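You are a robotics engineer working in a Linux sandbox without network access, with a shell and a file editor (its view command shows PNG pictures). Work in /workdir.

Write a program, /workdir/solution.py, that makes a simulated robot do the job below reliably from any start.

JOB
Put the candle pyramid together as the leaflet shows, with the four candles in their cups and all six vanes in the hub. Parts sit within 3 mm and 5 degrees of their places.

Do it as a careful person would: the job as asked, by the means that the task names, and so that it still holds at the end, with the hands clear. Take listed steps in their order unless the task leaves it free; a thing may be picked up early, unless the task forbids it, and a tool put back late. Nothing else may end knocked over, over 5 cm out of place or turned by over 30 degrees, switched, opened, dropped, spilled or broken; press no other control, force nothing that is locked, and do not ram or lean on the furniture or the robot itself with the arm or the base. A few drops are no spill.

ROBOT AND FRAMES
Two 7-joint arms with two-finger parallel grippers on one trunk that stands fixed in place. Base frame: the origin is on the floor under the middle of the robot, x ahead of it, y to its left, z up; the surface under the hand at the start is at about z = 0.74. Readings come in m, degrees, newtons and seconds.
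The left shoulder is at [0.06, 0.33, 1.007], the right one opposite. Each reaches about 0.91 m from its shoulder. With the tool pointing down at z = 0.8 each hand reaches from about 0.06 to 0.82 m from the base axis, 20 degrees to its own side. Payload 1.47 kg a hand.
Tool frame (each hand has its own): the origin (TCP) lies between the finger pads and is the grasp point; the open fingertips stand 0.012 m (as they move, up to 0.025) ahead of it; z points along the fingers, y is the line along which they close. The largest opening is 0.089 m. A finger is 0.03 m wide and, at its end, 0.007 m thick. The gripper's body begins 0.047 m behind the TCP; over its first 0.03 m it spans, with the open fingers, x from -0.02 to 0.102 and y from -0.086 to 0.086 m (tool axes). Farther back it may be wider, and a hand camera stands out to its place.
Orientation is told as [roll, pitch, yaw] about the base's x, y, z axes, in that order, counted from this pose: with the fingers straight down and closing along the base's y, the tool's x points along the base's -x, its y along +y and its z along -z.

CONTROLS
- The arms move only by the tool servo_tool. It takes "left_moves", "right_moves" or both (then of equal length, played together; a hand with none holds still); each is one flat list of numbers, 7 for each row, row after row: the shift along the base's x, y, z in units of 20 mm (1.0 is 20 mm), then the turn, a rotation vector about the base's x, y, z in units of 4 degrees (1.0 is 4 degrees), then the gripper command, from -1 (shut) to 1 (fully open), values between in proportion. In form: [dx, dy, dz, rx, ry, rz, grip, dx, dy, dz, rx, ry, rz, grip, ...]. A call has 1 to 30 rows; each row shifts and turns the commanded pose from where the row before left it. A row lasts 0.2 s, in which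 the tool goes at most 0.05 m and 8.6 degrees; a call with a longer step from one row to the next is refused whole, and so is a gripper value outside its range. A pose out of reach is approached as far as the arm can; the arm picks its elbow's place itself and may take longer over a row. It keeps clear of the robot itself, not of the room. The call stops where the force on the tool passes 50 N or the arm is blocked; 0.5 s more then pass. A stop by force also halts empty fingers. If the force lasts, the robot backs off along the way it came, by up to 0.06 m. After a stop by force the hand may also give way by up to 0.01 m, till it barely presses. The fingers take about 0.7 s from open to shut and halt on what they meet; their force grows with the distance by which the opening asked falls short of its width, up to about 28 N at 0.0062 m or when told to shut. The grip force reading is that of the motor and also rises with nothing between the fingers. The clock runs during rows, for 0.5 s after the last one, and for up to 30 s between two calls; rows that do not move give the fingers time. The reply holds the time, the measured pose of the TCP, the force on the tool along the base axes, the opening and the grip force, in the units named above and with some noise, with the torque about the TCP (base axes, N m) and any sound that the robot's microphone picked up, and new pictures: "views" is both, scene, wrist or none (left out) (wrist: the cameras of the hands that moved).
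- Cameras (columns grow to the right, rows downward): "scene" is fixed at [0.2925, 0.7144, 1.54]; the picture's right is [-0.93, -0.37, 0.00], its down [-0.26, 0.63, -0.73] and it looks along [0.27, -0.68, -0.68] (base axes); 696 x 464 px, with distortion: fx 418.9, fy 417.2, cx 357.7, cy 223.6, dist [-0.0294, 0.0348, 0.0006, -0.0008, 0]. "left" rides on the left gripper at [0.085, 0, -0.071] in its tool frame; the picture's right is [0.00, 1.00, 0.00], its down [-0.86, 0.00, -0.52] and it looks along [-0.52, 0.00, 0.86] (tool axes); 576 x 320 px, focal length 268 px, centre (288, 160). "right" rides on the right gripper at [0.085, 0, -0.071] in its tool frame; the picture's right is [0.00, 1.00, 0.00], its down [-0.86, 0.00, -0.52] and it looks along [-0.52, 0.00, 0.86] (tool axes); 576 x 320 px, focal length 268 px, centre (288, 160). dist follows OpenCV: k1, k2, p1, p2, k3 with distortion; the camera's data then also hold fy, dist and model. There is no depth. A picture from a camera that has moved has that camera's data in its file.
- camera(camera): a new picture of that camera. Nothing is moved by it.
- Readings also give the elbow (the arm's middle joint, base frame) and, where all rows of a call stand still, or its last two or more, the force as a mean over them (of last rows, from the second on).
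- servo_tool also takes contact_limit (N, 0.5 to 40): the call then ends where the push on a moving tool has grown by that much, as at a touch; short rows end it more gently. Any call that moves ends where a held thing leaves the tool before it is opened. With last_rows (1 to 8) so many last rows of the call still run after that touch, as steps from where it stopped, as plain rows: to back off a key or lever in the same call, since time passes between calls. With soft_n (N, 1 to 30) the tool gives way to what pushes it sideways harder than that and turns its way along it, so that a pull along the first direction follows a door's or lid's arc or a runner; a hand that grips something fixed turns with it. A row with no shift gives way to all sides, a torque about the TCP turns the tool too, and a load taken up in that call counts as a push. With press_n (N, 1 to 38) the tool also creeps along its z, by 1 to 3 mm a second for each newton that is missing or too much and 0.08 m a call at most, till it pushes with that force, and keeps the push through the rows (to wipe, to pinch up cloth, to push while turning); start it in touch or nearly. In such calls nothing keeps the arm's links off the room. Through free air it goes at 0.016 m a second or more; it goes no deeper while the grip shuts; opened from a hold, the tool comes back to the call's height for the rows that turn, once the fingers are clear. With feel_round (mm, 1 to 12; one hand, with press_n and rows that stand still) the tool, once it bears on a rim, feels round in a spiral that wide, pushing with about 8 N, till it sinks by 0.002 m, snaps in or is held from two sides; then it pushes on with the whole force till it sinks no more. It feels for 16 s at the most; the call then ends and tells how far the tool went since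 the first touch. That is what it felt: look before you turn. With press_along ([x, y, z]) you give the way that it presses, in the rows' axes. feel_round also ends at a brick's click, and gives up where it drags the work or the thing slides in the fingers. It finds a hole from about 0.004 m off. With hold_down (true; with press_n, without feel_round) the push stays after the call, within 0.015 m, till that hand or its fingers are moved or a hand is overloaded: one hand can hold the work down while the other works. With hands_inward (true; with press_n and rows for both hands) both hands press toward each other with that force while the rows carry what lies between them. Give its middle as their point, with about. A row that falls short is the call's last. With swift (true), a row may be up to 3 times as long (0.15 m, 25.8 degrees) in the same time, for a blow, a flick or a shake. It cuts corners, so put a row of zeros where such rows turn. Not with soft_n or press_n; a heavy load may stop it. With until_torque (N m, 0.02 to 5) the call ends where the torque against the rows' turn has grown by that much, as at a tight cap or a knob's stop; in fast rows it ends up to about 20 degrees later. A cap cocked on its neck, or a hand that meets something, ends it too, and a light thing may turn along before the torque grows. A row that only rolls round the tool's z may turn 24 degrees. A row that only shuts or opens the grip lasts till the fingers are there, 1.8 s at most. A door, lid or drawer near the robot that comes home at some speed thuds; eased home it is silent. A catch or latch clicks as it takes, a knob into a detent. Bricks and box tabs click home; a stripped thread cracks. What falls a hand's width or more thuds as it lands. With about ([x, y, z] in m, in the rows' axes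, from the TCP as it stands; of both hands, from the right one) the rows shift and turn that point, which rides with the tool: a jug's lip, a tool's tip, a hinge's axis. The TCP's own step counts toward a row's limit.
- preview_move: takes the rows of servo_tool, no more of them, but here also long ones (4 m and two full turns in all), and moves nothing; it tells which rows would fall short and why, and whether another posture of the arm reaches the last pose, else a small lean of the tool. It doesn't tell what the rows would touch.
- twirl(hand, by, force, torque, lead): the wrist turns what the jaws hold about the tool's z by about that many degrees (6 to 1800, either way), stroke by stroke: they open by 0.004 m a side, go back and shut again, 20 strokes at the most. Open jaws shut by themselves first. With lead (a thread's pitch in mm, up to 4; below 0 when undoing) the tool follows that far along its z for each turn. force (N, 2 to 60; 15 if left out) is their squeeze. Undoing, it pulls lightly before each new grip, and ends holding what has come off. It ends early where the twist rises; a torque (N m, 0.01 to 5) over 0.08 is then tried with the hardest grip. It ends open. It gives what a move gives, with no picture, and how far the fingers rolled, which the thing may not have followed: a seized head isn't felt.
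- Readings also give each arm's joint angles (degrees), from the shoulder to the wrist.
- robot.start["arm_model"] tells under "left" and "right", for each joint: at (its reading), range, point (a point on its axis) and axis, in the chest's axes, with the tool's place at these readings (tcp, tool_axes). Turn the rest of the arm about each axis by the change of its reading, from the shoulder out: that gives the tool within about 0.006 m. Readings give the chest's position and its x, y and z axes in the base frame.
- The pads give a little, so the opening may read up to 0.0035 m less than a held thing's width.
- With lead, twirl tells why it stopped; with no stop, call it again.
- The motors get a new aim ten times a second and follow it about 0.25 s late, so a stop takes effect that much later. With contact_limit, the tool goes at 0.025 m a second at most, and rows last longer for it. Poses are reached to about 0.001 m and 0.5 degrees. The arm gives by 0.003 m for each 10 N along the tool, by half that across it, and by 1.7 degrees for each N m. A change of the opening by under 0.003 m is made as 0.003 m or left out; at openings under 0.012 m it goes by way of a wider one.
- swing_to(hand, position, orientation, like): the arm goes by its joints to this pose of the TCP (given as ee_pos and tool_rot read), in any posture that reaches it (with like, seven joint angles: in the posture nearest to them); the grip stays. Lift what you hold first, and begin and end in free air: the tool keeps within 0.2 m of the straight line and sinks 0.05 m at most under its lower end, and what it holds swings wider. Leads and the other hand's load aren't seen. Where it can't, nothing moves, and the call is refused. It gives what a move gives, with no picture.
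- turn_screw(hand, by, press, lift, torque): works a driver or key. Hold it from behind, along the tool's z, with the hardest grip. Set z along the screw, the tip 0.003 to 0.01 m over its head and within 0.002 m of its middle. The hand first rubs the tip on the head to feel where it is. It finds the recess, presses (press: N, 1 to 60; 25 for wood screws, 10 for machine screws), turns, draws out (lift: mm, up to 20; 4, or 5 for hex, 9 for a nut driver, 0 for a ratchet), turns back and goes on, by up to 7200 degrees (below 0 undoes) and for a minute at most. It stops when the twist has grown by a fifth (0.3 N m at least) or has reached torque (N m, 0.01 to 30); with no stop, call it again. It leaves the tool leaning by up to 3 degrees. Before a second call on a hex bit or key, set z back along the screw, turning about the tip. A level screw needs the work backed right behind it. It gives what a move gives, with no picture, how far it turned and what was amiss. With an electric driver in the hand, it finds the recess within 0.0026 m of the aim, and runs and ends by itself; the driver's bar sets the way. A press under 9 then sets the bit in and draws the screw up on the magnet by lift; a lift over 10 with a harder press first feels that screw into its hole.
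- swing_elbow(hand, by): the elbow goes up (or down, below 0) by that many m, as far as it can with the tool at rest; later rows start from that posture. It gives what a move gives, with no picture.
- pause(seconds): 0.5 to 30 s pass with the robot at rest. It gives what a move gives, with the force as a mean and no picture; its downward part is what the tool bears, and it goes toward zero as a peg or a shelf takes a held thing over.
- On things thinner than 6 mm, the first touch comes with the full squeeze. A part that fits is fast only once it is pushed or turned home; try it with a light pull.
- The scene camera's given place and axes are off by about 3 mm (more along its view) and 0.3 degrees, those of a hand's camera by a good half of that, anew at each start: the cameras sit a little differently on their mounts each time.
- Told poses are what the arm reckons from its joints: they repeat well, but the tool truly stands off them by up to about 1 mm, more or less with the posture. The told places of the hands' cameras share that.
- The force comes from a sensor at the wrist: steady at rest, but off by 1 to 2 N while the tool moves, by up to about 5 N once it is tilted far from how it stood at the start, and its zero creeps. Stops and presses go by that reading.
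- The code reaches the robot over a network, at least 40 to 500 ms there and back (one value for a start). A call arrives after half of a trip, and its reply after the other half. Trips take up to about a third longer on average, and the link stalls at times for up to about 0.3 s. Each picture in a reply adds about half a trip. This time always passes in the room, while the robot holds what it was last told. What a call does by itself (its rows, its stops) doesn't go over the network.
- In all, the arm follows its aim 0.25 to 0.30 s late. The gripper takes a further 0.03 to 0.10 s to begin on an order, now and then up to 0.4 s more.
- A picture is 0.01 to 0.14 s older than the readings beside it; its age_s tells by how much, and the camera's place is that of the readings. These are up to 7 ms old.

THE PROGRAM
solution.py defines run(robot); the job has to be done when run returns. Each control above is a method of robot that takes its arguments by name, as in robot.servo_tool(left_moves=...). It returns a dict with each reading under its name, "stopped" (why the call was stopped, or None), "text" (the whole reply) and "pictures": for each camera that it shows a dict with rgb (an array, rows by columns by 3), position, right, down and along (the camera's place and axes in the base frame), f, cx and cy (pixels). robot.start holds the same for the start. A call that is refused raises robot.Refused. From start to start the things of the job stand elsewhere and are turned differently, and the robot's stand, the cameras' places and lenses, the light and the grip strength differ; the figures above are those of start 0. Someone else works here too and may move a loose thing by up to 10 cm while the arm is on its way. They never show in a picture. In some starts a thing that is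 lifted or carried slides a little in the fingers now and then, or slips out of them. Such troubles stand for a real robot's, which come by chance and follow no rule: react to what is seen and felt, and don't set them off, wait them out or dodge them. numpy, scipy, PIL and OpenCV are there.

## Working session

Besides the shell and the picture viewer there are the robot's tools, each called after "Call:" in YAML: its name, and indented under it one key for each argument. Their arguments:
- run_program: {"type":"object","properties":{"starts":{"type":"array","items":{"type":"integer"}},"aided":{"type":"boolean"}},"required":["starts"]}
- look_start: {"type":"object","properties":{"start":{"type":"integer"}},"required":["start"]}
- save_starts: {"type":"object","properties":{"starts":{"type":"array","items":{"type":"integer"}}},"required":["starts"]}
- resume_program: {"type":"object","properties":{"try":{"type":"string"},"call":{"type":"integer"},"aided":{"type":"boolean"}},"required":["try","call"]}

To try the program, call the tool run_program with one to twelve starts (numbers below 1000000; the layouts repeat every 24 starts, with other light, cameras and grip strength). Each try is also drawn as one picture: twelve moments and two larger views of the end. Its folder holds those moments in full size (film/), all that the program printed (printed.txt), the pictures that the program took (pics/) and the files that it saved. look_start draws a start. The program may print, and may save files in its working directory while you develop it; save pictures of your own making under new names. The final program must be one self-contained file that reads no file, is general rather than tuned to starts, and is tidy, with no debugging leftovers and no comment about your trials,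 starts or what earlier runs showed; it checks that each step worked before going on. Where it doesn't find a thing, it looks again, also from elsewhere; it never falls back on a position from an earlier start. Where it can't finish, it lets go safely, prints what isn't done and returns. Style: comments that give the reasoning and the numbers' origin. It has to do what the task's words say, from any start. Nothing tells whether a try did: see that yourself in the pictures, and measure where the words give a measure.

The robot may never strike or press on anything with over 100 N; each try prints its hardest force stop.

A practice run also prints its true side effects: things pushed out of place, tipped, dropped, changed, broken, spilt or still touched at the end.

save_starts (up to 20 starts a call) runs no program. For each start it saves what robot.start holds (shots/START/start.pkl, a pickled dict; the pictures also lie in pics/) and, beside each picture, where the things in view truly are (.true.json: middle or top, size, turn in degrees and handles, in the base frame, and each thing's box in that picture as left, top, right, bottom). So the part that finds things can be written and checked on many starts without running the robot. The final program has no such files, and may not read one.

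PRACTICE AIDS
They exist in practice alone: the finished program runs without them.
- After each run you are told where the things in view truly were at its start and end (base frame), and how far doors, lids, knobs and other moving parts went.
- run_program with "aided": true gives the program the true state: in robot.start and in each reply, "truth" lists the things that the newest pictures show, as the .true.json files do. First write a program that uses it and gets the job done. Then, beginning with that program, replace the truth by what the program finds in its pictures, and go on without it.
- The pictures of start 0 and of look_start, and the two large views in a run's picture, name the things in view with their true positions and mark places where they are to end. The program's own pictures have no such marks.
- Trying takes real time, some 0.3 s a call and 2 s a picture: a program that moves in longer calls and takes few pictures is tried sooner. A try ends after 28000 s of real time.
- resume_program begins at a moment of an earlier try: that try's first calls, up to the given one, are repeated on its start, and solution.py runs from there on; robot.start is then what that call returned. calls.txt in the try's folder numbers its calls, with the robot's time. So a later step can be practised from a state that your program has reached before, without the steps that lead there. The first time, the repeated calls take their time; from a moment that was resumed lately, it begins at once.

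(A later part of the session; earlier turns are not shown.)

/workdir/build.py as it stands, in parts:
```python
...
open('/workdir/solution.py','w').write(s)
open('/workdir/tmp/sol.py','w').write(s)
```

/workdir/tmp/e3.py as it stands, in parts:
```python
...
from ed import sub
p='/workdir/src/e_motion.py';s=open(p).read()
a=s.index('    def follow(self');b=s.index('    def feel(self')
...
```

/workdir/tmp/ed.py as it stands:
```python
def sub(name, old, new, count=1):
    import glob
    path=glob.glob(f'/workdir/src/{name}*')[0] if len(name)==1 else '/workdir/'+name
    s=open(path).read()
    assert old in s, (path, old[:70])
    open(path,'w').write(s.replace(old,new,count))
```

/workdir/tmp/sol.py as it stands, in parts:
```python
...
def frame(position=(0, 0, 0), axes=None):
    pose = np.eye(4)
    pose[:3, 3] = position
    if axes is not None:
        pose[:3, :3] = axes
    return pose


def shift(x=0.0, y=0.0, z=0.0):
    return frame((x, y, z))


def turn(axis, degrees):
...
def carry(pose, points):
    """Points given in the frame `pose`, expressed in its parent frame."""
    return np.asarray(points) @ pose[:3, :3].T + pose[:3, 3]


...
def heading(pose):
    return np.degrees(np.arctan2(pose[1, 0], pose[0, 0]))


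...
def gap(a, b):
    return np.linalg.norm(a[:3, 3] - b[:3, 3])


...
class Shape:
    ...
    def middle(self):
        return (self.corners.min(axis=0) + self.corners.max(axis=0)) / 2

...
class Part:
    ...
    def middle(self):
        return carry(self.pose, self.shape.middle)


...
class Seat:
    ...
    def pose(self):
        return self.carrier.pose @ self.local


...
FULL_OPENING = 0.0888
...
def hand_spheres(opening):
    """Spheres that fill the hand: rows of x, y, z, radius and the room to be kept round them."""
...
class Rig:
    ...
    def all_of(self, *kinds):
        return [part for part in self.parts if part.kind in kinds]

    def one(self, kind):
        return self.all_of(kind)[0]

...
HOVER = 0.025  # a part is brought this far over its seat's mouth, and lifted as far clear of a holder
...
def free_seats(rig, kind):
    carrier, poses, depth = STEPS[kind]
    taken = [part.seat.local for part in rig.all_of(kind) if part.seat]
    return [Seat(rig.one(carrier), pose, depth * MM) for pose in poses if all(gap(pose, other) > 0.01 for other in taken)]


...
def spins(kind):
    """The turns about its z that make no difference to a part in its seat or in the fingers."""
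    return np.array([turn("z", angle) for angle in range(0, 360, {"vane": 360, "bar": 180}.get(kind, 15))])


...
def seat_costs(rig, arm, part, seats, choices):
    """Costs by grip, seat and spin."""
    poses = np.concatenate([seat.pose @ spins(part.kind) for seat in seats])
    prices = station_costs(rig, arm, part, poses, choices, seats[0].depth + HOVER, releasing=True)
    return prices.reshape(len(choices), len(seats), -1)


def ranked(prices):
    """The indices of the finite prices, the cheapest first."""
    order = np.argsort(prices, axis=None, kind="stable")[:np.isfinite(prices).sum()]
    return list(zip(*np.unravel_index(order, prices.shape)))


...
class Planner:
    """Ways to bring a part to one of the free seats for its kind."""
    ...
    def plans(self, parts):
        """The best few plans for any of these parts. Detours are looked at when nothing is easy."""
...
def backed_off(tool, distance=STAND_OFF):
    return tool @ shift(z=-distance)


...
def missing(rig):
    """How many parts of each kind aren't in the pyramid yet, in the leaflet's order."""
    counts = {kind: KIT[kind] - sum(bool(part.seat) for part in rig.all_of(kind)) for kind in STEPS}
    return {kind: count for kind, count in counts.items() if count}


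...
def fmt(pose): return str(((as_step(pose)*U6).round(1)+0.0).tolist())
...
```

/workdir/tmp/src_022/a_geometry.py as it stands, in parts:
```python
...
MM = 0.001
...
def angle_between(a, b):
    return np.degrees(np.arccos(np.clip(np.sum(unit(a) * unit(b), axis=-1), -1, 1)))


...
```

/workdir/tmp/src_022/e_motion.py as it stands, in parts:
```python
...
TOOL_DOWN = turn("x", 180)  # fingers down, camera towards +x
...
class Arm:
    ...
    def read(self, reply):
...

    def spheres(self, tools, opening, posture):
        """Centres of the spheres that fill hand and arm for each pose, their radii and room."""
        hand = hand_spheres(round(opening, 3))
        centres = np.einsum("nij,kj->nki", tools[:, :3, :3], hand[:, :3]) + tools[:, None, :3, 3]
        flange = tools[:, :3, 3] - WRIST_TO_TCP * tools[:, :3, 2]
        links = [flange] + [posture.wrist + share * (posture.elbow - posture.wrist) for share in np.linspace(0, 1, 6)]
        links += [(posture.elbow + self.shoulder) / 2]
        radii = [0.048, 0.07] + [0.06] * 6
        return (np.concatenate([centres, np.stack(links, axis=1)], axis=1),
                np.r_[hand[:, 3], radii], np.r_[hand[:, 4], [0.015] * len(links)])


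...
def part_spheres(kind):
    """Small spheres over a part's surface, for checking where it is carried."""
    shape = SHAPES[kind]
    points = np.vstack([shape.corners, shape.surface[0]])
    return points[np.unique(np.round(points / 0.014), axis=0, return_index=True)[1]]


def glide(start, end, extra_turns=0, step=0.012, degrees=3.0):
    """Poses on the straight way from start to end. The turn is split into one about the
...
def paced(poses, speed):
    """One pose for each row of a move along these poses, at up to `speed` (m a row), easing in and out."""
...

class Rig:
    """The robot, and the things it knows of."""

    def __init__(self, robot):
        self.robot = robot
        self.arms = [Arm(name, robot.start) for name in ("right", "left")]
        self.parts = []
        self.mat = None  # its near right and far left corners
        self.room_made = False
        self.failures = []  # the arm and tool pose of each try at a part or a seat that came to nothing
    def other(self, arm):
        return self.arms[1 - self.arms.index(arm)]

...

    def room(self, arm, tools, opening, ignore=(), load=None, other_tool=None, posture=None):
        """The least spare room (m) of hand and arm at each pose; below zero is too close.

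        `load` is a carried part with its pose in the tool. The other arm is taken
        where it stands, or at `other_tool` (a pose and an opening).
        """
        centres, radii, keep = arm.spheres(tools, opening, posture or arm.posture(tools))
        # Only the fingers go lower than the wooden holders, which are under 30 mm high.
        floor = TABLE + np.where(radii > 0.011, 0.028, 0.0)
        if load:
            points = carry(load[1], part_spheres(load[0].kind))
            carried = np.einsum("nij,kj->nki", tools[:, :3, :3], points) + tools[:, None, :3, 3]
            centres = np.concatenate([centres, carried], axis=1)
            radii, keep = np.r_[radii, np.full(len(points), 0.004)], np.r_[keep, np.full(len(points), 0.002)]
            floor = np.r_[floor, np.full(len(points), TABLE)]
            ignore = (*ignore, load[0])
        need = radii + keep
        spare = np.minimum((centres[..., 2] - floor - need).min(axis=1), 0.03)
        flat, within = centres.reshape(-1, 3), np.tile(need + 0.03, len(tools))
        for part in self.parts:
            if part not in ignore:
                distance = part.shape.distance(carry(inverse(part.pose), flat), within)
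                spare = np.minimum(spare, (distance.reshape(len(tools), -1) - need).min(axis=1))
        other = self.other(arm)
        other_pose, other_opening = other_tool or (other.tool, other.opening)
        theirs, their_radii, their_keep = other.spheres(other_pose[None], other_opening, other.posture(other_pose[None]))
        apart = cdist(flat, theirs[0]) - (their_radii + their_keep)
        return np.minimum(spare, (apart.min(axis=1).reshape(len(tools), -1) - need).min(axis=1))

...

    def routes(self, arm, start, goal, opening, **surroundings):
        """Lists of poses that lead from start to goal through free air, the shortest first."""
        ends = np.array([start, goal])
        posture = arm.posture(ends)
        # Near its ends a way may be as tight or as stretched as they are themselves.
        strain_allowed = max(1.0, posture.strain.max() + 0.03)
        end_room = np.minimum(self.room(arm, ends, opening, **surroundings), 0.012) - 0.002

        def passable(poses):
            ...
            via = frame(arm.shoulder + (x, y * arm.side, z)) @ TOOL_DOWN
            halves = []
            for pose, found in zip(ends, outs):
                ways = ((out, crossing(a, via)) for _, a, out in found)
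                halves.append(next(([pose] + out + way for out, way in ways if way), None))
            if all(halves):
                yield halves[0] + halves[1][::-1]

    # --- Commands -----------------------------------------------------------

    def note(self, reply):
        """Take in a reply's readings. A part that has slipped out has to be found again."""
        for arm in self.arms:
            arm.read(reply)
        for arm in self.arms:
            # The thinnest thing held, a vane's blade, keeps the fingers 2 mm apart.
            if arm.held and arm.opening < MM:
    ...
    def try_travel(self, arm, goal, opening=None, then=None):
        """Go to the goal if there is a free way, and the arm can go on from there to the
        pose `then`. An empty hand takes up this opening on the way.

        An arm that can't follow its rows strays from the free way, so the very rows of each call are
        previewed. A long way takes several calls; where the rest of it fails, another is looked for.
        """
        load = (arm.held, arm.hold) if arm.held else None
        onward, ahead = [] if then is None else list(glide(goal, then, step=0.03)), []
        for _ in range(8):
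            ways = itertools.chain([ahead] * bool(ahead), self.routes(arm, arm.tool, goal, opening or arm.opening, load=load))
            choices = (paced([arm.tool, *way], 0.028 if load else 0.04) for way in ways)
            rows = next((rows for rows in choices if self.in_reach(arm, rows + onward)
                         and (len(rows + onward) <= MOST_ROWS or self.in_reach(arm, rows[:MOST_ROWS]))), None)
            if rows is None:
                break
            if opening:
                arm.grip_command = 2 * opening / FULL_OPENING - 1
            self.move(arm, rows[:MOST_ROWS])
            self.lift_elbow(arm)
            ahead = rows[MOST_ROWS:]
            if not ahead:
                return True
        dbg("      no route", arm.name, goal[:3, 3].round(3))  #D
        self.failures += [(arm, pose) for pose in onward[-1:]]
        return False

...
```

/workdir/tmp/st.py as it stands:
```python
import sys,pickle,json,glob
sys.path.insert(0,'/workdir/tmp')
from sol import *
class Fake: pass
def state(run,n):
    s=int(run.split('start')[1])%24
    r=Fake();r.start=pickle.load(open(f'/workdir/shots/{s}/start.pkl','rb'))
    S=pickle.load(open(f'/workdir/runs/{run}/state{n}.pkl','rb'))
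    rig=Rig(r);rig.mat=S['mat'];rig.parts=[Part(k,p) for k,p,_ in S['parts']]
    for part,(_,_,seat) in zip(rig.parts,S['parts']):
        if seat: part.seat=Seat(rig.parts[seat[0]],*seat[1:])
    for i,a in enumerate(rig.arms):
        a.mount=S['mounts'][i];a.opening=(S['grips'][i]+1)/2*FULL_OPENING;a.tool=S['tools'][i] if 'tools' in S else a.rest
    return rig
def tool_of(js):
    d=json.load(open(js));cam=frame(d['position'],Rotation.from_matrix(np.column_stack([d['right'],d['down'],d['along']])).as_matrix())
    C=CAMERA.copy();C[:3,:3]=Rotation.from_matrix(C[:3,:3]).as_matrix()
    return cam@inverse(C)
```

```bash
cd /workdir && cp tmp/sol.py tmp/sol_old.py && cat > /tmp/e.py <<'EOF'
import sys
sys.path.insert(0,'/workdir/tmp')
from ed import sub
s=open('/workdir/src/e_motion.py').read()
a=s.index("    def routes(self, arm, start, goal, opening");b=s.index("    # --- Commands ---")
s=s[:a]+s[b:]
new='''class Router:
    """Ways through free air for one arm, from where it is to a goal. A way is a list of poses."""

    def __init__(self, rig, arm, goal, opening):
        self.arm, self.ends = arm, np.array([arm.tool, goal])
        self.room = functools.partial(rig.room, arm, opening=opening, loaded=bool(arm.held))
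        self.random = np.random.default_rng(len(rig.failures))
        # Near its ends a way may be as tight or as stretched as they are themselves.
        self.strain_allowed = max(1.0, arm.posture(self.ends).strain.max() + 0.03)
        self.end_room = np.minimum(self.room(self.ends), 0.012) - 0.002

    def free_count(self, poses):
        """How many of these poses the arm can go through, one after the other."""
        along = self.arm.posture(poses)
        easy = (along.strain < self.strain_allowed) & (np.abs(np.diff(along.roll, prepend=along.roll[0])) < 40)
        poses = poses[:np.cumprod(easy).sum()]
        from_ends = cdist(poses[:, :3, 3], self.ends[:, :3, 3])
        wanted = np.minimum((self.end_room + 0.15 * np.maximum(from_ends - 0.02, 0)).min(axis=1), 0.02)
        return np.cumprod(self.room(poses) >= wanted).sum() if len(poses) else 0

    def direct(self, a, b):
        """The straight way after a up to b if it is free, turning whichever way round the wrist can."""
        for way in (np.concatenate([[a], glide(a, b, extra_turns)]) for extra_turns in (0, 1, -1)):
            if self.arm.posture(way).strain.max() < self.strain_allowed and self.free_count(way) == len(way):
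                return list(way[1:])
        return None

    def random_aim(self):
        """A pose somewhere between the ends and the resting place, tilted as one of the ends is."""
        places = np.vstack([self.ends[:, :3, 3], self.arm.rest[:3, 3]])
        aim = turn("z", self.random.normal(0, self.random.choice((5, 30, 120)))) @ self.random.choice(self.ends)
        aim[:3, 3] = self.random.uniform(places.min(axis=0) - (0.05, 0.15, 0), places.max(axis=0) + (0.1, 0.15, 0.2))
        return aim

    def shortened(self, way):
        """The way with its detours cut off."""
        for skip in np.unique(np.linspace(1, len(way) - 1, 12).astype(int))[::-1] if len(way) > 2 else []:
            cut = self.direct(way[0], way[skip]) if skip > 1 else way[1:2]
            if cut:
                return way[:1] + cut[:-1] + self.shortened(way[skip:])
        return way

    def search(self, a, b):
        """Grow free ways from both poses towards random aims, until a straight one joins two of them."""
        def nearest(ways, pose):
            differences = (np.array([way[-1] for way in ways]) - pose) * (0.08, 0.08, 0.08, 1)
            return ways[np.argmin(np.sum(differences ** 2, axis=(1, 2)))]

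        trees = [[a]], [[b]]
        for side in (0, 1) * 150:
            aim = self.random_aim()
            way = nearest(trees[side], aim)
            onward = glide(way[-1], aim)[:20]
            count = self.free_count(np.concatenate([way[-1:], onward])) - 2
            trees[side].extend(way + list(onward[:steps]) for steps in range(count, 0, -3))
            if count > 0:
                way += list(onward[:count])
                back = nearest(trees[1 - side], way[-1])[::-1]
                joint = self.direct(way[-1], back[0])
                if joint:
                    way = self.shortened(self.shortened(way + joint + back[1:])[::-1])
                    return way if side else way[::-1]
        return None

    def ways(self):
        """The shortest way, then some that lead past an easy pose in front of the shoulder."""
        def between(a, b):
            return self.direct(a, b) or self.search(a, b)

        way = between(*self.ends)
        if way:
            yield way
        for x, y, z in ((0.38, 0, 0.15), (0.36, -0.15, 0.22), (0.32, 0.15, 0.2)) if way else []:
            via = frame(self.arm.shoulder + (x, y * self.arm.side, z)) @ TOOL_DOWN
            first = self.free_count(via[None]) and between(self.ends[0], via)
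            second = first and between(via, self.ends[1])
            if second:
                yield first + second


class Rig:
'''
new=new.replace("                way += list(onward[:count])","                way = way + list(onward[:count])")
s=s.replace("class Rig:\n",new,1)
open('/workdir/src/e_motion.py','w').write(s)
sub('e','''    def room(self, arm, tools, opening, ignore=(), load=None, other_tool=None, posture=None):
        """The least spare room (m) of hand and arm at each pose; below zero is too close.

        `load` is a carried part with its pose in the tool. The other arm is taken
        where it stands, or at `other_tool` (a pose and an opening).
        """
        centres, radii, keep = arm.spheres(tools, opening, posture or arm.posture(tools))
''','''    def room(self, arm, tools, opening, ignore=(), loaded=False, other_tool=None):
        """The least spare room (m) of hand and arm at each pose; below zero is too close.

        With `loaded`, the part in the hand counts too. The other arm is taken
        where it stands, or at `other_tool` (a pose and an opening).
        """
        centres, radii, keep = arm.spheres(tools, opening)
''')
sub('e','''        if load:
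            points = carry(load[1], part_spheres(load[0].kind))''','''        if loaded:
            points = carry(arm.hold, part_spheres(arm.held.kind))''')
sub('e',"ignore = (*ignore, load[0])","ignore = (*ignore, arm.held)")
sub('e',"other.spheres(other_pose[None], other_opening, other.posture(other_pose[None]))","other.spheres(other_pose[None], other_opening)")
sub('e','''    def spheres(self, tools, opening, posture):
        """Centres of the spheres that fill hand and arm for each pose, their radii and room."""
        hand = hand_spheres(round(opening, 3))''','''    def spheres(self, tools, opening):
        """Centres of the spheres that fill hand and arm for each pose, their radii and room."""
        hand, posture = hand_spheres(round(opening, 3)), self.posture(tools)''')
sub('e','''        load = (arm.held, arm.hold) if arm.held else None
''','')
sub('e','''self.routes(arm, arm.tool, goal, opening or arm.opening, load=load))''','''Router(self, arm, goal, opening or arm.opening).ways())''')
sub('e',"0.028 if load else 0.04","0.028 if arm.held else 0.04")
EOF
python3 /tmp/e.py && python3 build.py && grep -n "load=\|posture=" src/*.py
cat > tmp/b_routes.py <<'EOF'
import sys,time
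sys.path.insert(0,'/workdir/tmp')
old=sys.argv[1]=='old'
if old:
    import sol_old; sys.modules['sol']=sol_old
import sol
from st import *
P=sum([pickle.load(open(f'/workdir/tmp/routes{h}.pkl','rb')) for h in (0,1)],[])
r=state('022_start38',15);P.append(('022_start38',15,0,'stuck',r.arms[0].tool,r.arms[0].rest,r.arms[0].opening,None,None))
out=[]
for i,(run,n,ai,name,a,b,opening,load,placed) in enumerate(P):
    rig=state(run,n)
    for x in rig.arms: x.tool=x.rest;x.opening=FULL_OPENING
    arm=rig.arms[ai];arm.tool=a
    if placed: rig.parts[placed[0]].pose=placed[1]
    if load: arm.held,arm.hold=rig.parts[load[0]],load[1]
    t=time.time()
    w=next(rig.routes(arm,a,b,opening,load=load and (arm.held,arm.hold)) if old else Router(rig,arm,b,opening).ways(),None)
    if w: assert np.allclose(w[-1],b,atol=1e-6) and gap(w[0],a)<0.013
    out.append((len(paced([a,*w],0.04)) if w else 0,time.time()-t))
    if not w: print('FAIL',i,run,n,name,'%.1f'%out[-1][1])
out=np.array(out);np.save(f'/workdir/tmp/b_{sys.argv[1]}.npy',out)
print(sys.argv[1],len(out),'fails',(out[:,0]==0).sum(),'rows',out[:,0].mean(),out[:,0].max(),'time',out[:,1].mean(),out[:,1].max())
EOF
export OMP_NUM_THREADS=1 OPENBLAS_NUM_THREADS=1
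python3 tmp/b_routes.py old > /tmp/o1 2>&1 & python3 tmp/b_routes.py new > /tmp/o2 2>&1; wait; cat /tmp/o1 /tmp/o2
```

```text
FAIL 226 022_start38 9 carry candle 1.0
FAIL 227 022_start38 9 back candle 0.5
FAIL 280 020_start2 11 carry candle 0.8
FAIL 411 022_start28 4 take pillar 0.6
FAIL 516 022_start38 15 stuck 0.5
old 517 fails 5 rows 22.166344294003867 60.0 time 0.2702620970211361 1.684469223022461
FAIL 88 021_start0 5 carry pillar 2.5
new 517 fails 1 rows 21.502901353965182 56.0 time 0.15775632996623706 2.5257411003112793
```

```bash
cd /workdir && cat > tmp/b_r2.py <<'EOF'
import sys,time
sys.path.insert(0,'/workdir/tmp')
import sol
from st import *
P=sum([pickle.load(open(f'/workdir/tmp/routes{h}.pkl','rb')) for h in (0,1)],[])
r=state('022_start38',15);P.append(('022_start38',15,0,'stuck',r.arms[0].tool,r.arms[0].rest,r.arms[0].opening,None,None))
N=np.load('/workdir/tmp/b_new.npy');O=np.load('/workdir/tmp/b_old.npy')
idx=[int(a) for a in sys.argv[1:]] or sorted(set(np.argsort(-N[:,1])[:10])|{226,227,280,411,516})
for i in idx:
    run,n,ai,name,a,b,opening,load,placed=P[i]
    rig=state(run,n)
    for x in rig.arms: x.tool=x.rest;x.opening=FULL_OPENING
    arm=rig.arms[ai];arm.tool=a
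    if placed: rig.parts[placed[0]].pose=placed[1]
    if load: arm.held,arm.hold=rig.parts[load[0]],load[1]
    res=[]
    for seed in range(6):
        rig.failures=[(None,a)]*seed
        R=Router(rig,arm,b,opening);c=[0];f=R.random_aim
        def g(): c[0]+=1;return f()
        R.random_aim=g
        w=next(R.ways(),None);res.append((c[0],len(paced([a,*w],.04)) if w else 0))
    po=arm.posture(R.ends)
    print(i,name,int(O[i,0]),po.strain.round(2),po.roll.round(),(R.end_room*1000).round(),res)
EOF
OMP_NUM_THREADS=1 python3 tmp/b_r2.py
```

```text
4 carry tree 47 [0.8 0. ] [-121.   85.] [10. 10.] [(61, 45), (76, 45), (55, 52), (42, 47), (53, 47), (12, 47)]
73 carry vane 14 [0.   0.84] [-12.  25.] [10.  9.] [(31, 22), (7, 16), (43, 17), (11, 14), (31, 13), (9, 18)]
76 carry vane 14 [0.   0.84] [-12.  25.] [10.  9.] [(31, 22), (7, 16), (43, 17), (11, 14), (31, 13), (9, 18)]
88 carry pillar 38 [0.37 0.09] [-66.  53.] [10. 10.] [(300, 0), (300, 0), (300, 0), (300, 0), (300, 0), (300, 0)]
172 carry hub 51 [0.83 0.  ] [-147.   97.] [10. 10.] [(37, 47), (29, 47), (110, 48), (5, 47), (38, 51), (18, 47)]
199 carry vane 14 [0.   0.68] [-11.  18.] [10.  9.] [(31, 22), (6, 18), (36, 14), (11, 14), (10, 15), (8, 16)]
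226 carry candle 0 [0.   0.85] [-20.  63.] [10.  5.] [(10, 18), (16, 28), (18, 15), (6, 16), (7, 15), (5, 19)]
227 back candle 0 [0.97 0.  ] [63.  1.] [ 9. 10.] [(3, 19), (21, 20), (1, 19), (25, 21), (1, 19), (5, 19)]
253 carry pillar 19 [0.07 0.  ] [-102.  -96.] [10. 10.] [(11, 17), (3, 20), (8, 19), (3, 18), (2, 20), (11, 25)]
280 carry candle 0 [0.94 0.97] [-91. -78.] [10. 10.] [(8, 25), (15, 24), (73, 24), (24, 23), (13, 22), (30, 23)]
370 carry pillar 34 [0.17 0.09] [-118.  114.] [10. 10.] [(92, 36), (38, 27), (48, 28), (51, 26), (25, 26), (25, 26)]
391 carry candle 52 [0.76 0.66] [ 144. -116.] [10.  1.] [(45, 36), (139, 35), (74, 34), (161, 38), (42, 33), (153, 37)]
394 carry candle 52 [0.76 0.66] [ 144. -116.] [10.  1.] [(45, 36), (139, 35), (74, 34), (161, 38), (42, 33), (153, 37)]
411 take pillar 0 [0.   0.83] [   1. -147.] [10. 10.] [(1, 17), (6, 18), (9, 17), (4, 18), (3, 17), (10, 17)]
516 stuck 0 [0.93 0.  ] [69.  1.] [10. 10.] [(3, 19), (4, 19), (1, 19), (6, 19), (1, 19), (1, 20)]
```

```bash
cd /workdir && python3 - <<'EOF'
import sys
sys.path.insert(0,'/workdir/tmp')
from ed import sub
sub('e',"(0.32, 0.15, 0.2)) if way else []:","(0.32, 0.15, 0.2)):")
sub('e',"for side in (0, 1) * 150:","for side in (0, 1) * 200:")
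EOF
python3 build.py; OMP_NUM_THREADS=1 python3 tmp/b_r2.py 88 391
```

```text
88 carry pillar 38 [0.37 0.09] [-66.  53.] [10. 10.] [(400, 38), (400, 38), (400, 38), (400, 38), (400, 38), (400, 38)]
391 carry candle 52 [0.76 0.66] [ 144. -116.] [10.  1.] [(45, 36), (139, 35), (74, 34), (161, 38), (42, 33), (153, 37)]
```

```bash
cd /workdir && python3 - <<'EOF'
import sys
sys.path.insert(0,'/workdir/tmp')
from ed import sub
sub('e','''    steps = np.maximum(np.linalg.norm(np.diff(poses[:, :3, 3], axis=0), axis=1) / speed,
                       np.degrees((turns[1:] * turns[:-1].inv()).magnitude()) / 7)  # a row may turn 8.6 degrees
    progress = np.r_[0, np.cumsum(steps + 1e-6)]
''','''    moves = np.c_[np.diff(poses[:, :3, 3], axis=0) / speed,
                  (turns[1:] * turns[:-1].inv()).as_rotvec(degrees=True) / 7]  # a row may turn 8.6 degrees
    steps = np.linalg.norm(moves.reshape(-1, 2, 3), axis=2).max(axis=1)
    # The arm cuts corners, so a right angle is given one more row on either side.
    corners = np.r_[0, angle_between(moves[1:], moves[:-1]) / 90 * (np.minimum(steps[1:], steps[:-1]) > 0.01), 0]
    progress = np.r_[0, np.cumsum(steps + corners[1:] + corners[:-1] + 1e-6)]
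''')
EOF
python3 build.py; OMP_NUM_THREADS=1 python3 tmp/b_r2.py 226 227 280 516; sed -n 415,446p runs/022_start29/log.txt | cut -c1-200; sed -n 550,580p runs/022_start29/log.txt | cut -c1-200
```

```text
226 carry candle 0 [0.   0.85] [-20.  63.] [10.  5.] [(10, 21), (16, 33), (18, 16), (6, 17), (7, 16), (5, 21)]
227 back candle 0 [0.97 0.  ] [63.  1.] [ 9. 10.] [(3, 20), (21, 21), (1, 20), (25, 23), (1, 20), (5, 20)]
280 carry candle 0 [0.94 0.97] [-91. -78.] [10. 10.] [(8, 29), (15, 28), (73, 27), (24, 28), (13, 26), (30, 28)]
516 stuck 0 [0.93 0.  ] [69.  1.] [10. 10.] [(3, 20), (4, 19), (1, 20), (6, 19), (1, 19), (1, 22)]
       candle    sup 0.74 n 242 fill 0.93 d [-0.5, -0.1, 0.4, 0.2, -0.4, -0.1] T [-0.0, -0.2, 2.9] tilt 0.4/0.0
       base      sup 0.69 n 771 fill 0.59 d [0.0, 0.2, 0.1, 0.0, 0.0, 0.0] T [-0.3, -0.1, -0.4] tilt 0.0/0.0
         rows right 20 err [-1.2, 0.1, -2.9, -0.1, 0.0, 0.0] F [0.5 0.5 0.6] w 14.0  stopped in row 20 (right hand): the force on the tool changed by as much as t 493.1
   lowered: [0.3, -0.5, 0.1, -0.4, 0.0, 0.1] F [0.5 0.5 0.6]
         rows right 2 err [0.1, 0.0, 0.1, 0.1, 0.0, 0.0] F [0.3 0.4 0.1] w 14.0   t 494.3
    fit 34 views [72, 73] offs [[-0.0, 0.3, 0.7]]
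       candle    sup 0.76 n 157 fill 0.95 d [-0.1, 0.2, 0.0, 0.0, 0.3, 0.0] T [0.2, -0.1, 2.7] tilt 0.2/0.0
       base      sup 0.71 n 744 fill 0.66 d [0.0, -0.1, 0.4, 0.0, 0.0, 0.0] T [-0.4, -0.1, -0.1] tilt 0.0/0.0
   measured [0.4, -0.4, 0.7, -0.1, 0.0, 0.1] F [0.3 0.4 0.1]
         rows right 3 err [0.0, 0.1, 0.0, 0.0, 0.0, 0.0] F [0.4 0.3 0.3] w 31.6   t 497.0
         rows right 11 err [-0.4, -0.1, 0.2, 0.0, 0.0, 0.0] F [0.5 0.4 0.1] w 31.6   t 500.0
    fit 35 views [74, 75] offs [[0.2, 0.4, 0.6]]
       candle    sup 0.93 n 210 fill 0.90 d [-0.3, -0.5, -0.3, -0.5, 1.1, 0.0] T [0.1, -0.3, 2.4] tilt 1.2/0.0
       base      sup 0.71 n 927 fill 0.67 d [0.1, -0.2, 0.3, 0.0, 0.0, 0.0] T [-0.5, -0.3, -0.2] tilt 0.0/0.0
   SEATED candle [-0.3, -0.5, -0.3, -0.5, 1.1, 0.0] 0.9288015
CHECKPOINT 9 seated 7 t 500.0 cpu 38
         rows right 30 err [1.1, 0.5, -1.0, 0.4, 0.1, 0.1] F [0.4 0.1 0.2] w 31.6   t 509.0
         rows right 4 err [0.1, -0.6, 0.2, -0.2, -0.1, 0.0] F [0.5 0.1 0.3] w 31.6   t 510.8
         rows left 30 err [0.0, -0.9, 1.0, -0.2, -0.1, 0.1] F [-0.2 -0.1 -0.5] w 35.6   t 518.9
         rows left 24 err [-0.1, 0.2, 0.5, 0.0, 0.1, -0.1] F [ 0.1  0.2 -0.3] w 35.6   t 524.8
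take candle left price 2.9 grip [-3.5, 6.1, 66.3, 69.2, 119.8, -28.7] w 14  
    fit 36 views [76] offs []
       candle    sup 0.95 n 102 fill 0.98 d [3.4, -1.7, -0.4, 0.0, 0.0, 0.0] T [3.6, -0.7, 2.3] tilt 0.0/0.0
         rows left 6 err [0.4, -0.2, 0.0, 0.0, 0.1, 0.0] F [0.  0.1 0. ] w 35.6   t 528.7
         rows left 12 err [-0.9, 0.1, -0.1, 0.0, 0.0, 0.0] F [0.3 0.1 0. ] w 35.6   t 531.9
         rows left 3 err [0.0, 0.0, -0.1, 0.1, 0.0, 0.0] F [-0.2  0.1  0.2] w 13.6   t 533.7
         rows left 9 err [0.3, 0.4, -0.2, -0.1, 0.0, 0.0] F [-0.1  0.2  0. ] w 13.6   t 536.4
   weight candle 0.20 True
TROUBLE found no way to a seat for the candle
CHECKPOINT 10 seated 7 t 536.4 cpu 40
         rows left 30 err [0.3, 1.0, 0.8, 0.0, -0.1, 0.1] F [-0.2 -0.1 -0.5] w 13.6   t 546.0
         rows left 8 err [0.5, 0.0, -0.7, 0.1, 0.1, -0.5] F [ 0.2 -0.3  0. ] w 13.6   t 548.7
       hub       sup 0.89 n 553 fill 0.92 d [0.0, 0.3, -0.3, 0.0, 0.0, 0.0] T [-1.0, 2.6, -2.2] tilt 0.2/0.0
    fit 59 views [102, 101, 100, 98] offs [[-0.1, -0.2, -0.1], [-0.1, 0.0, -0.1], [0.1, 0.3, 0.0]]
       candle    sup 0.98 n 410 fill 0.95 d [0.1, 0.1, -0.2, 0.0, 0.0, 0.0] T [0.2, 0.5, 0.9] tilt 0.1/0.0
    fit 60 views [99, 100, 101] offs [[-0.1, -0.1, -0.1], [-0.4, -0.0, 0.2]]
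       pillar block sup 0.81 n 558 fill 0.97 d [-0.2, 0.0, 0.1, 0.0, 0.0, -0.1] 
    fit 61 views [102, 97, 101, 98] offs [[0.0, 0.9, 0.1], [-0.5, -0.3, -0.3], [-0.3, 1.2, 0.1]]
       candle block sup 0.81 n 598 fill 0.98 d [0.1, 0.1, -0.1, 0.0, 0.0, 0.0] 
    fit 62 views [100, 101, 99, 98] offs [[0.0, -0.1, 0.1], [-0.2, -0.1, 0.0], [0.5, 0.3, -0.4]]
       rest      sup 0.82 n 804 fill 0.99 d [-0.2, 0.2, 0.0, 0.0, -0.1, 0.0] 
         rows left 24 err [-0.4, -0.7, 0.7, -0.5, -0.3, -0.3] F [-0.2  0.  -0.4] w 14.0   t 709.7
         rows left 14 err [0.2, 0.0, -0.1, 0.0, 0.0, 0.0] F [ 0.  -0.2 -0.1] w 14.0   t 713.3
         rows left 10 err [-0.4, -0.2, -0.3, -0.1, 0.0, 0.0] F [-0.4 -0.1  1.2] w 14.0   t 716.1
         rows left 4 err [0.5, 0.0, 0.9, 0.0, 0.0, 0.0] F [-0.3 -0.2 -0.1] w 14.0   t 717.7
         rows left 3 err [0.0, 0.0, 0.0, 0.3, 0.0, 0.4] F [ 0.   0.  -0.3] w 35.6   t 719.3
         rows left 11 err [-0.2, 0.5, 0.0, 0.0, 0.0, 0.0] F [ 0.1 -0.4 -0.4] w 35.6   t 722.2
    fit 63 views [103] offs []
       candle    sup 0.93 n 152 fill 0.96 d [0.4, 0.7, -0.3, -0.1, -0.3, 0.0] T [-0.6, 0.7, 2.2] tilt 0.3/0.0
CHECKPOINT 15 seated 7 t 722.2 cpu 50
         rows left 16 err [-0.6, -0.6, -0.2, 0.0, -0.2, -0.2] F [ 0.2  0.4 -0.1] w 35.6 ELB [ 67. 100. -37.]  t 728.7
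         rows left 1 err [0.3, 0.3, -0.9, -0.1, 0.3, 0.1] F [ 0.1  0.2 -0.1] w 35.6   t 730.5
take candle left price 3.2 grip [0.0, 7.1, 66.3, 100.8, -100.8, 41.8] w 14  
    fit 64 views [104] offs []
       candle    sup 0.91 n 105 fill 0.96 d [0.3, 0.1, -0.3, 0.1, 0.0, 0.0] T [0.5, 0.5, 0.6] tilt 0.1/0.0
         rows left 6 err [0.2, -0.2, -0.1, 0.0, 0.0, -0.1] F [-0.3 -0.1  0. ] w 35.6   t 734.4
         rows left 12 err [-0.8, -0.3, -0.2, -0.1, 0.0, 0.0] F [0.1 0.3 0. ] w 35.6   t 737.6
         rows left 3 err [0.1, 0.0, -0.3, 0.1, 0.1, 0.0] F [0.3 0.2 0. ] w 14.0   t 739.4
         rows left 9 err [-0.1, 0.0, 0.2, 0.0, -0.1, 0.0] F [-0.3 -0.1  0. ] w 14.0   t 742.1
   weight candle 0.40 True
TROUBLE found no way to a seat for the candle
CHECKPOINT 16 seated 7 t 742.1 cpu 51
         rows left 30 err [0.7, 0.1, 0.7, 0.4, -0.1, -0.3] F [ 0.3 -0.2 -0.4] w 14.0 ELB [-41.  80. -10.]  t 751.1
```

```bash
cd /workdir && cat > tmp/t_seat.py <<'EOF'
import sys
sys.path.insert(0,'/workdir/tmp')
import sol
from st import *
sol.dbg=lambda *a:None
for n in (9,15):
    rig=state('022_start29',n)
    for a in rig.arms: a.tool=a.rest
    kind='candle'
    loose=[p for p in rig.all_of(kind) if not p.seat];seats=free_seats(rig,kind)
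    pl=Planner(rig,loose[0],seats).plans(loose)
    print('base',rig.one('base').pose[:3,3].round(3),heading(rig.one('base').pose))
    for p in pl[:12]: print(p.arm.name,round(p.price,2),p.part.middle.round(3),fmt(p.grip.tool),bool(p.second))
    p=pl[0];arm=p.arm
    pr=seat_costs(rig,arm,p.part,seats,[p.grip])[0]
    for s,t in ranked(pr):
        tool=seats[s].pose@spins(kind)[t]@p.grip.tool
        T=np.array([tool,backed_off(tool,.018),backed_off(tool,.036),backed_off(tool)]+[shift(z=(seats[s].depth+HOVER)*k)@tool for k in (.3,.6,1)])
        print(s,t,pr[s,t].round(2),arm.posture(T).strain.round(3),(rig.room(arm,T,p.grip.release,ignore=[p.part])*1000).round(1))
EOF
OMP_NUM_THREADS=1 python3 tmp/t_seat.py
```

```text
base [0.664 0.038 0.74 ] -87.16214569560688
left 2.87 [ 0.543 -0.224  0.784] [-3.5, 6.1, 66.3, 69.2, 119.8, -28.7] False
left 3.01 [ 0.543 -0.224  0.784] [-5.0, 5.0, 66.3, 52.4, 126.5, -21.7] False
left 3.12 [ 0.543 -0.224  0.784] [-2.3, 3.9, 67.2, 76.4, 132.3, -20.5] False
left 3.33 [ 0.543 -0.224  0.784] [-3.5, 6.1, 66.3, 128.7, -74.3, 53.3] False
left 3.35 [ 0.543 -0.224  0.784] [-6.5, 6.5, 63.5, 128.7, -53.3, 74.3] False
left 3.37 [ 0.543 -0.224  0.784] [-2.3, 3.9, 67.2, 139.3, -80.4, 37.3] False
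left 3.39 [ 0.543 -0.224  0.784] [-5.0, 5.0, 66.3, 140.8, -58.3, 58.3] False
left 3.4 [ 0.543 -0.224  0.784] [-3.2, 3.2, 67.2, 58.0, 140.0, -15.5] False
left 3.52 [ 0.586 -0.208  0.783] [0.0, 7.1, 66.3, 100.8, -100.8, 41.8] False
left 3.56 [ 0.543 -0.224  0.784] [-4.6, 7.9, 63.5, 117.0, -67.5, 67.5] False
left 3.61 [ 0.586 -0.208  0.783] [0.0, 4.5, 67.2, 110.4, 110.4, -29.6] False
left 3.65 [ 0.543 -0.224  0.784] [-3.2, 3.2, 67.2, 151.2, -62.6, 40.5] False
0 3 2.32 [0.906 0.927 0.955 0.999 0.907 0.911 0.92 ] [11.4 20.4 26.6 30.  11.5  9.7  1.5]
base [0.664 0.038 0.741] -87.24794710547366
left 2.89 [0.32  0.001 0.777] [-3.2, 3.2, 67.2, 58.0, 140.0, -15.5] False
left 2.89 [0.32  0.001 0.777] [-2.3, 3.9, 67.2, 76.4, 132.3, -20.5] False
left 2.89 [0.32  0.001 0.777] [-3.9, 2.3, 67.2, 39.0, 145.5, -10.4] False
left 2.89 [0.32  0.001 0.777] [4.4, 1.2, 67.2, 168.8, 22.2, -45.2] False
left 2.89 [0.32  0.001 0.777] [-1.2, 4.4, 67.2, 93.9, 122.4, -25.2] False
left 2.89 [0.32  0.001 0.777] [-2.3, -3.9, 67.2, -76.4, 132.3, 20.5] False
left 2.89 [0.32  0.001 0.777] [3.9, 2.3, 67.2, 161.1, 43.2, -43.2] False
left 2.89 [0.32  0.001 0.777] [-3.2, -3.2, 67.2, -58.0, 140.0, 15.5] False
left 2.89 [0.32  0.001 0.777] [-4.4, 1.2, 67.2, 19.6, 148.9, -5.3] False
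left 2.89 [0.32  0.001 0.777] [0.0, 4.5, 67.2, 110.4, 110.4, -29.6] False
left 2.89 [0.32  0.001 0.777] [3.2, 3.2, 67.2, 151.2, 62.6, -40.5] False
left 2.89 [0.32  0.001 0.777] [-3.9, -2.3, 67.2, -39.0, 145.5, 10.4] False
0 2 2.77 [0.843 0.863 0.888 0.932 0.853 0.864 0.884] [ 2.4  6.7  6.1 15.5  0.8 -0.9 -6.1]
```

```bash
cd /workdir && python3 - <<'EOF'
import sys
sys.path.insert(0,'/workdir/tmp')
from ed import sub
sub('e','''        """A price for each pose: infinite where it is out of reach or too close to something."""
        posture = arm.posture(tools)
        price = np.full(len(tools), np.inf)
        fit = posture.strain < 1
        if fit.any():
            spare = self.room(arm, tools[fit], opening, **surroundings)
            price[fit] = np.where(spare > 0, 2 * posture.strain[fit] ** 2 + 2 * np.exp(-np.abs(spare) / 0.005), np.inf)
''','''        """A price for each pose: infinite where it is out of reach or too close to something.
        No grip turns out quite as planned, so the limits are a little wider once a part is held."""
        most_strain, least_room = (1.04, -1.5 * MM) if arm.held else (1.0, 0.0)
        strain = arm.posture(tools).strain
        price = np.full(len(tools), np.inf)
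        fit = strain < most_strain
        if fit.any():
            spare = self.room(arm, tools[fit], opening, **surroundings)
            price[fit] = np.where(spare > least_room, 2 * strain[fit] ** 2 + 2 * np.exp(-spare / 0.005), np.inf)
''')
EOF
python3 build.py; sed -n 1186,1200p runs/022_start29/log.txt | cut -c1-420;  grep -n "TROUBLE\|^take\|no route\|preview" runs/022_start29/log.txt | sed -n '/^11[89]/,$p' | cut -c1-260
```

```text
   GONE vane [0.391 0.321 0.748]
      try vane 1 0.97 0.94 0.87 [0.4   0.315 0.752] -122 79
      try vane 1 0.78 0.94 0.87 [0.395 0.319 0.752] -122 79
      try vane 4 0.78 0.76 0.62 [0.406 0.309 0.752] -118 110
      try vane 0 0.73 0.65 0.53 [0.407 0.308 0.758] -125 52
   found vane 1.80 [0.399 0.315 0.753]
      preview: 27 right hand would fall short: row 22, 23, 24 (row 22: the arm would meet the other arm; short by 0.028 m and 4.0 degrees; another posture of the arm reaches the last pose)
      preview: 27 right hand would fall short: row 20, 21, 22, 23, 24 (row 20: the arm would meet the other arm; short by 0.005 m and 1.0 degrees; another posture of the arm reaches the last pose)
      preview: 29 right hand would fall short: row 25, 26 (row 25: the arm would meet the other arm; short by 0.027 m and 3.0 degrees; another posture of the arm reaches the last pose)
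      preview: 31 right hand would fall short: row 14, 15, 16 (row 14: the arm would meet the other arm; short by 0.021 m and 3.0 degrees; another posture of the arm reaches the last pose)
      preview: 33 right hand would fall short: row 15, 16, 17 (row 15: the arm would meet the other arm; short by 0.038 m and 4.0 degrees; another posture of the arm reaches the last pose)
      no route right [0.329 0.282 0.823]
TROUBLE found no way to take up the next part
CHECKPOINT 31 seated 15 t 1637.4 cpu 107
         rows right 3 err [0.0, 0.0, 0.0, 0.0, 0.0, 0.0] F [ 0.7 -0.2 -0.7] w 88.8 ELB [-39. -60.  -6.]  t 1645.1
1192:      preview: 27 right hand would fall short: row 22, 23, 24 (row 22: the arm would meet the other arm; short by 0.028 m and 4.0 degrees; another posture of the arm reaches the last pose)
1193:      preview: 27 right hand would fall short: row 20, 21, 22, 23, 24 (row 20: the arm would meet the other arm; short by 0.005 m and 1.0 degrees; another posture of the arm reaches the last pose)
1194:      preview: 29 right hand would fall short: row 25, 26 (row 25: the arm would meet the other arm; short by 0.027 m and 3.0 degrees; another posture of the arm reaches the last pose)
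1195:      preview: 31 right hand would fall short: row 14, 15, 16 (row 14: the arm would meet the other arm; short by 0.021 m and 3.0 degrees; another posture of the arm reaches the last pose)
1196:      preview: 33 right hand would fall short: row 15, 16, 17 (row 15: the arm would meet the other arm; short by 0.038 m and 4.0 degrees; another posture of the arm reaches the last pose)
1197:      no route right [0.329 0.282 0.823]
1198:TROUBLE found no way to take up the next part
1231:      preview: 27 right hand would fall short: row 22, 23, 24 (row 22: the arm would meet the other arm; short by 0.039 m and 5.0 degrees; another posture of the arm reaches the last pose)
1232:      preview: 28 right hand would fall short: row 21, 22, 23, 24, 25 (row 21: the arm would meet the other arm; short by 0.032 m and 5.0 degrees; another posture of the arm reaches the last pose)
1233:      preview: 30 right hand would fall short: row 25, 26, 27 (row 25: the arm would meet the other arm; short by 0.008 m and 1.0 degrees; another posture of the arm reaches the last pose)
1234:      preview: 31 right hand would fall short: row 14, 15, 16 (row 14: the arm would meet the other arm; short by 0.025 m and 3.0 degrees; another posture of the arm reaches the last pose)
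1235:      preview: 33 right hand would fall short: row 15, 16, 17 (row 15: the arm would meet the other arm; short by 0.049 m and 5.0 degrees; another posture of the arm reaches the last pose)
1236:      no route right [0.338 0.297 0.821]
1237:TROUBLE found no way to take up the next part
1269:      preview: 47 right hand would fall short: row 21, 22, 23, 24 (row 21: the arm would meet the other arm; short by 0.008 m and 3.0 degrees; another posture of the arm reaches the last pose)
1270:      preview: 50 right hand would fall short: row 21, 22, 23, 24, 25 (row 21: the arm would meet the other arm; short by 0.024 m and 9.0 degrees; another posture of the arm reaches the last pose)
1271:      preview: 48 right hand would fall short: row 22, 23 (row 22: the arm would meet the other arm; short by 0.023 m and 9.0 degrees; another posture of the arm reaches the last pose)
1272:      preview: 52 right hand would fall short: row 24, 25 (row 24: the arm would meet the other arm; short by 0.024 m and 10.0 degrees; another posture of the arm reaches the last pose)
1273:      preview: 48 right hand would fall short: row 22, 23 (row 22: the arm would meet the other arm; short by 0.028 m and 9.0 degrees; another posture of the arm reaches the last pose)
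1274:      no route right [0.329 0.282 0.823]
1275:TROUBLE found no way to take up the next part
1308:      preview: 48 right hand would fall short: row 21, 22, 23, 24 (row 21: the arm would meet the other arm; short by 0.009 m and 3.0 degrees; another posture of the arm reaches the last pose)
1309:      preview: 50 right hand would fall short: row 20, 21, 22, 23, 24, 25 (row 20: the arm would meet the other arm; short by 0.008 m and 3.0 degrees; another posture of the arm reaches the last pose)
1310:      preview: 48 right hand would fall short: row 22, 23 (row 22: the arm would meet the other arm; short by 0.024 m and 9.0 degrees; another posture of the arm reaches the last pose)
1311:      preview: 52 right hand would fall short: row 24, 25, 26 (row 24: the arm would meet the other arm; short by 0.022 m and 9.0 degrees; another posture of the arm reaches the last pose)
1312:      preview: 48 right hand would fall short: row 22, 23 (row 22: the arm would meet the other arm; short by 0.032 m and 10.0 degrees; another posture of the arm reaches the last pose)
1313:      no route right [0.339 0.297 0.821]
1314:TROUBLE found no way to take up the next part
1346:      preview: 47 right hand would fall short: row 21, 22, 23, 24 (row 21: the arm would meet the other arm; short by 0.034 m and 12.0 degrees; another posture of the arm reaches the last pose)
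1347:      preview: 49 right hand would fall short: row 20, 21, 22, 23, 24, 25 (row 20: the arm would meet the other arm; short by 0.008 m and 3.0 degrees; another posture of the arm reaches the last pose)
1348:      preview: 48 right hand would fall short: row 21, 22, 23, 24 (row 21: the arm would meet the other arm; short by 0.013 m and 5.0 degrees; another posture of the arm reaches the last pose)
1349:      preview: 51 right hand would fall short: row 23, 24, 25, 26 (row 23: the arm would meet the other arm; short by 0.008 m and 3.0 degrees; another posture of the arm reaches the last pose)
1350:      preview: 47 right hand would fall short: row 21, 22, 23, 24 (row 21: the arm would meet the other arm; short by 0.016 m and 5.0 degrees; another posture of the arm reaches the last pose)
1351:      no route right [0.321 0.265 0.826]
1353:take vane left price 7.6 grip [71.6, -22.7, -0.2, 19.4, 87.8, 147.0] w 2 second 
```

```bash
cd /workdir && grep -n "TROUBLE\|^take\|CHECKPOINT" runs/022_start29/log.txt | sed -n '/^10[0-9][0-9]/,$p' | cut -c1-160 | head -20; cat > tmp/t_seat.py <<'EOF'
import sys,time
sys.path.insert(0,'/workdir/tmp')
import sol
from st import *
sol.dbg=lambda *a:None
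for n in map(int,sys.argv[2:]):
    rig=state(sys.argv[1],n)
    for a in rig.arms: a.tool=a.rest
    kind=next(iter(missing(rig)))
    loose=[p for p in rig.all_of(kind) if not p.seat];seats=free_seats(rig,kind)
    t=time.time()
    P=Planner(rig,loose[0],seats);pl=P.plans(loose)
    print('base',rig.one('base').pose[:3,3].round(3),heading(rig.one('base').pose),[fmt(p.pose) for p in loose],time.time()-t,{a.name:min(P.placing[a].values()) for a in rig.arms})
    for p in list(pl)[:12]:
        tool=p.part.pose@p.grip.tool;T=np.array([tool,backed_off(tool)]);po=p.arm.posture(T)
        print(p.arm.name,round(p.price,2),p.part.middle.round(3),fmt(p.grip.tool),bool(p.second),p.stop is not None,tool[:3,2].round(2),po.strain.round(2),po.wrist.round(2)[1],po.elbow.round(2)[1],rig.room(p.arm,T,0.015,ignore=[p.part]))
        o=rig.other(p.arm);c,r,k=p.arm.spheres(T,.015);c2,r2,k2=o.spheres(o.rest[None],.08)
        print((cdist(c[1],c2[0])-r[:,None]-r2).min())
EOF
OMP_NUM_THREADS=1 python3 tmp/t_seat.py 022_start29 29 31
```

```text
1058:CHECKPOINT 28 seated 14 t 1429.5 cpu 93
1063:take vane left price 5.9 grip [84.4, -22.7, -0.2, -61.3, -13.5, 8.1] w 2 second 
1132:CHECKPOINT 29 seated 15 t 1532.8 cpu 98
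1136:take vane left price 7.7 grip [-4.2, 0.0, 31.0, 178.5, 0.0, 23.5] w 12  stop
1154:TROUBLE the vane has rolled over where it was laid down
1155:CHECKPOINT 30 seated 15 t 1582.8 cpu 101
1198:TROUBLE found no way to take up the next part
1199:CHECKPOINT 31 seated 15 t 1637.4 cpu 107
1237:TROUBLE found no way to take up the next part
1238:CHECKPOINT 32 seated 15 t 1692.7 cpu 112
1275:TROUBLE found no way to take up the next part
1276:CHECKPOINT 33 seated 15 t 1746.9 cpu 117
1314:TROUBLE found no way to take up the next part
1315:CHECKPOINT 34 seated 15 t 1802.3 cpu 122
1353:take vane left price 7.6 grip [71.6, -22.7, -0.2, 19.4, 87.8, 147.0] w 2 second 
1427:CHECKPOINT 35 seated 16 t 1965.8 cpu 140
base [0.664 0.038 0.739] -87.06932125797047 ['[713.4, 378.9, 760.5, -0.1, 3.4, 4.3]'] 1.9429271221160889 {'right': np.float64(2.352117372174974), 'left': np.float64(1.0577494955267075)}
left 7.64 [0.761 0.382 0.762] [-4.2, 0.0, 31.0, 178.5, 0.0, 23.5] False True [ 0.2   0.01 -0.98] [0.02 0.  ] [0.58 0.37 1.08] [0.26 0.34 1.23] [0.00353034 0.03      ]
0.5312850353398386
base [0.664 0.038 0.74 ] -87.14679916070051 ['[421.0, 357.9, 747.0, -51.4, 80.0, -102.6]'] 0.2579841613769531 {'right': np.float64(2.3605937426991455), 'left': np.float64(1.0566964992730308)}
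right 4.68 [0.399 0.315 0.753] [90.3, -23.7, -0.7, 36.9, -82.3, -137.8] True False [ 0.69  0.07 -0.72] [0. 0.] [0.19 0.2  1.02] [ 0.11 -0.1   1.19] [0.00930004 0.03      ]
0.09609055101274372
```

```bash
cd /workdir && grep -h "preview:" runs/0[12]*/log.txt | sed 's/.*(row [0-9]*: //; s/;.*//' | sort | uniq -c | sort -rn; grep -c "preview:" runs/02*/log.txt
```

```text
     60 the arm would meet the other arm
     11 the arm would meet the robot's body
      1 joint 1 at its end (1 is at the shoulder)
runs/020_start12/log.txt:4
runs/020_start13/log.txt:0
runs/020_start17/log.txt:10
runs/020_start2/log.txt:0
runs/020_start6/log.txt:0
runs/020_start9/log.txt:3
runs/021_start0/log.txt:0
runs/021_start10/log.txt:0
runs/021_start13/log.txt:2
runs/021_start17/log.txt:0
runs/021_start18/log.txt:0
runs/021_start8/log.txt:6
runs/022_start27/log.txt:4
runs/022_start28/log.txt:0
runs/022_start29/log.txt:34
runs/022_start31/log.txt:0
runs/022_start38/log.txt:1
runs/022_start39/log.txt:0
```

```bash
cd /workdir && ls runs/022_start29 | grep -v "^fit\|^state"; ls runs/022_start29/film
```

```text
calls.txt
film
film.png
log.txt
pics
printed.txt
solution.py
00_0s.png
01_53s.png
02_123s.png
03_201s.png
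04_317s.png
05_494s.png
06_686s.png
07_890s.png
08_1097s.png
09_1356s.png
10_1675s.png
11_2016s.png
```

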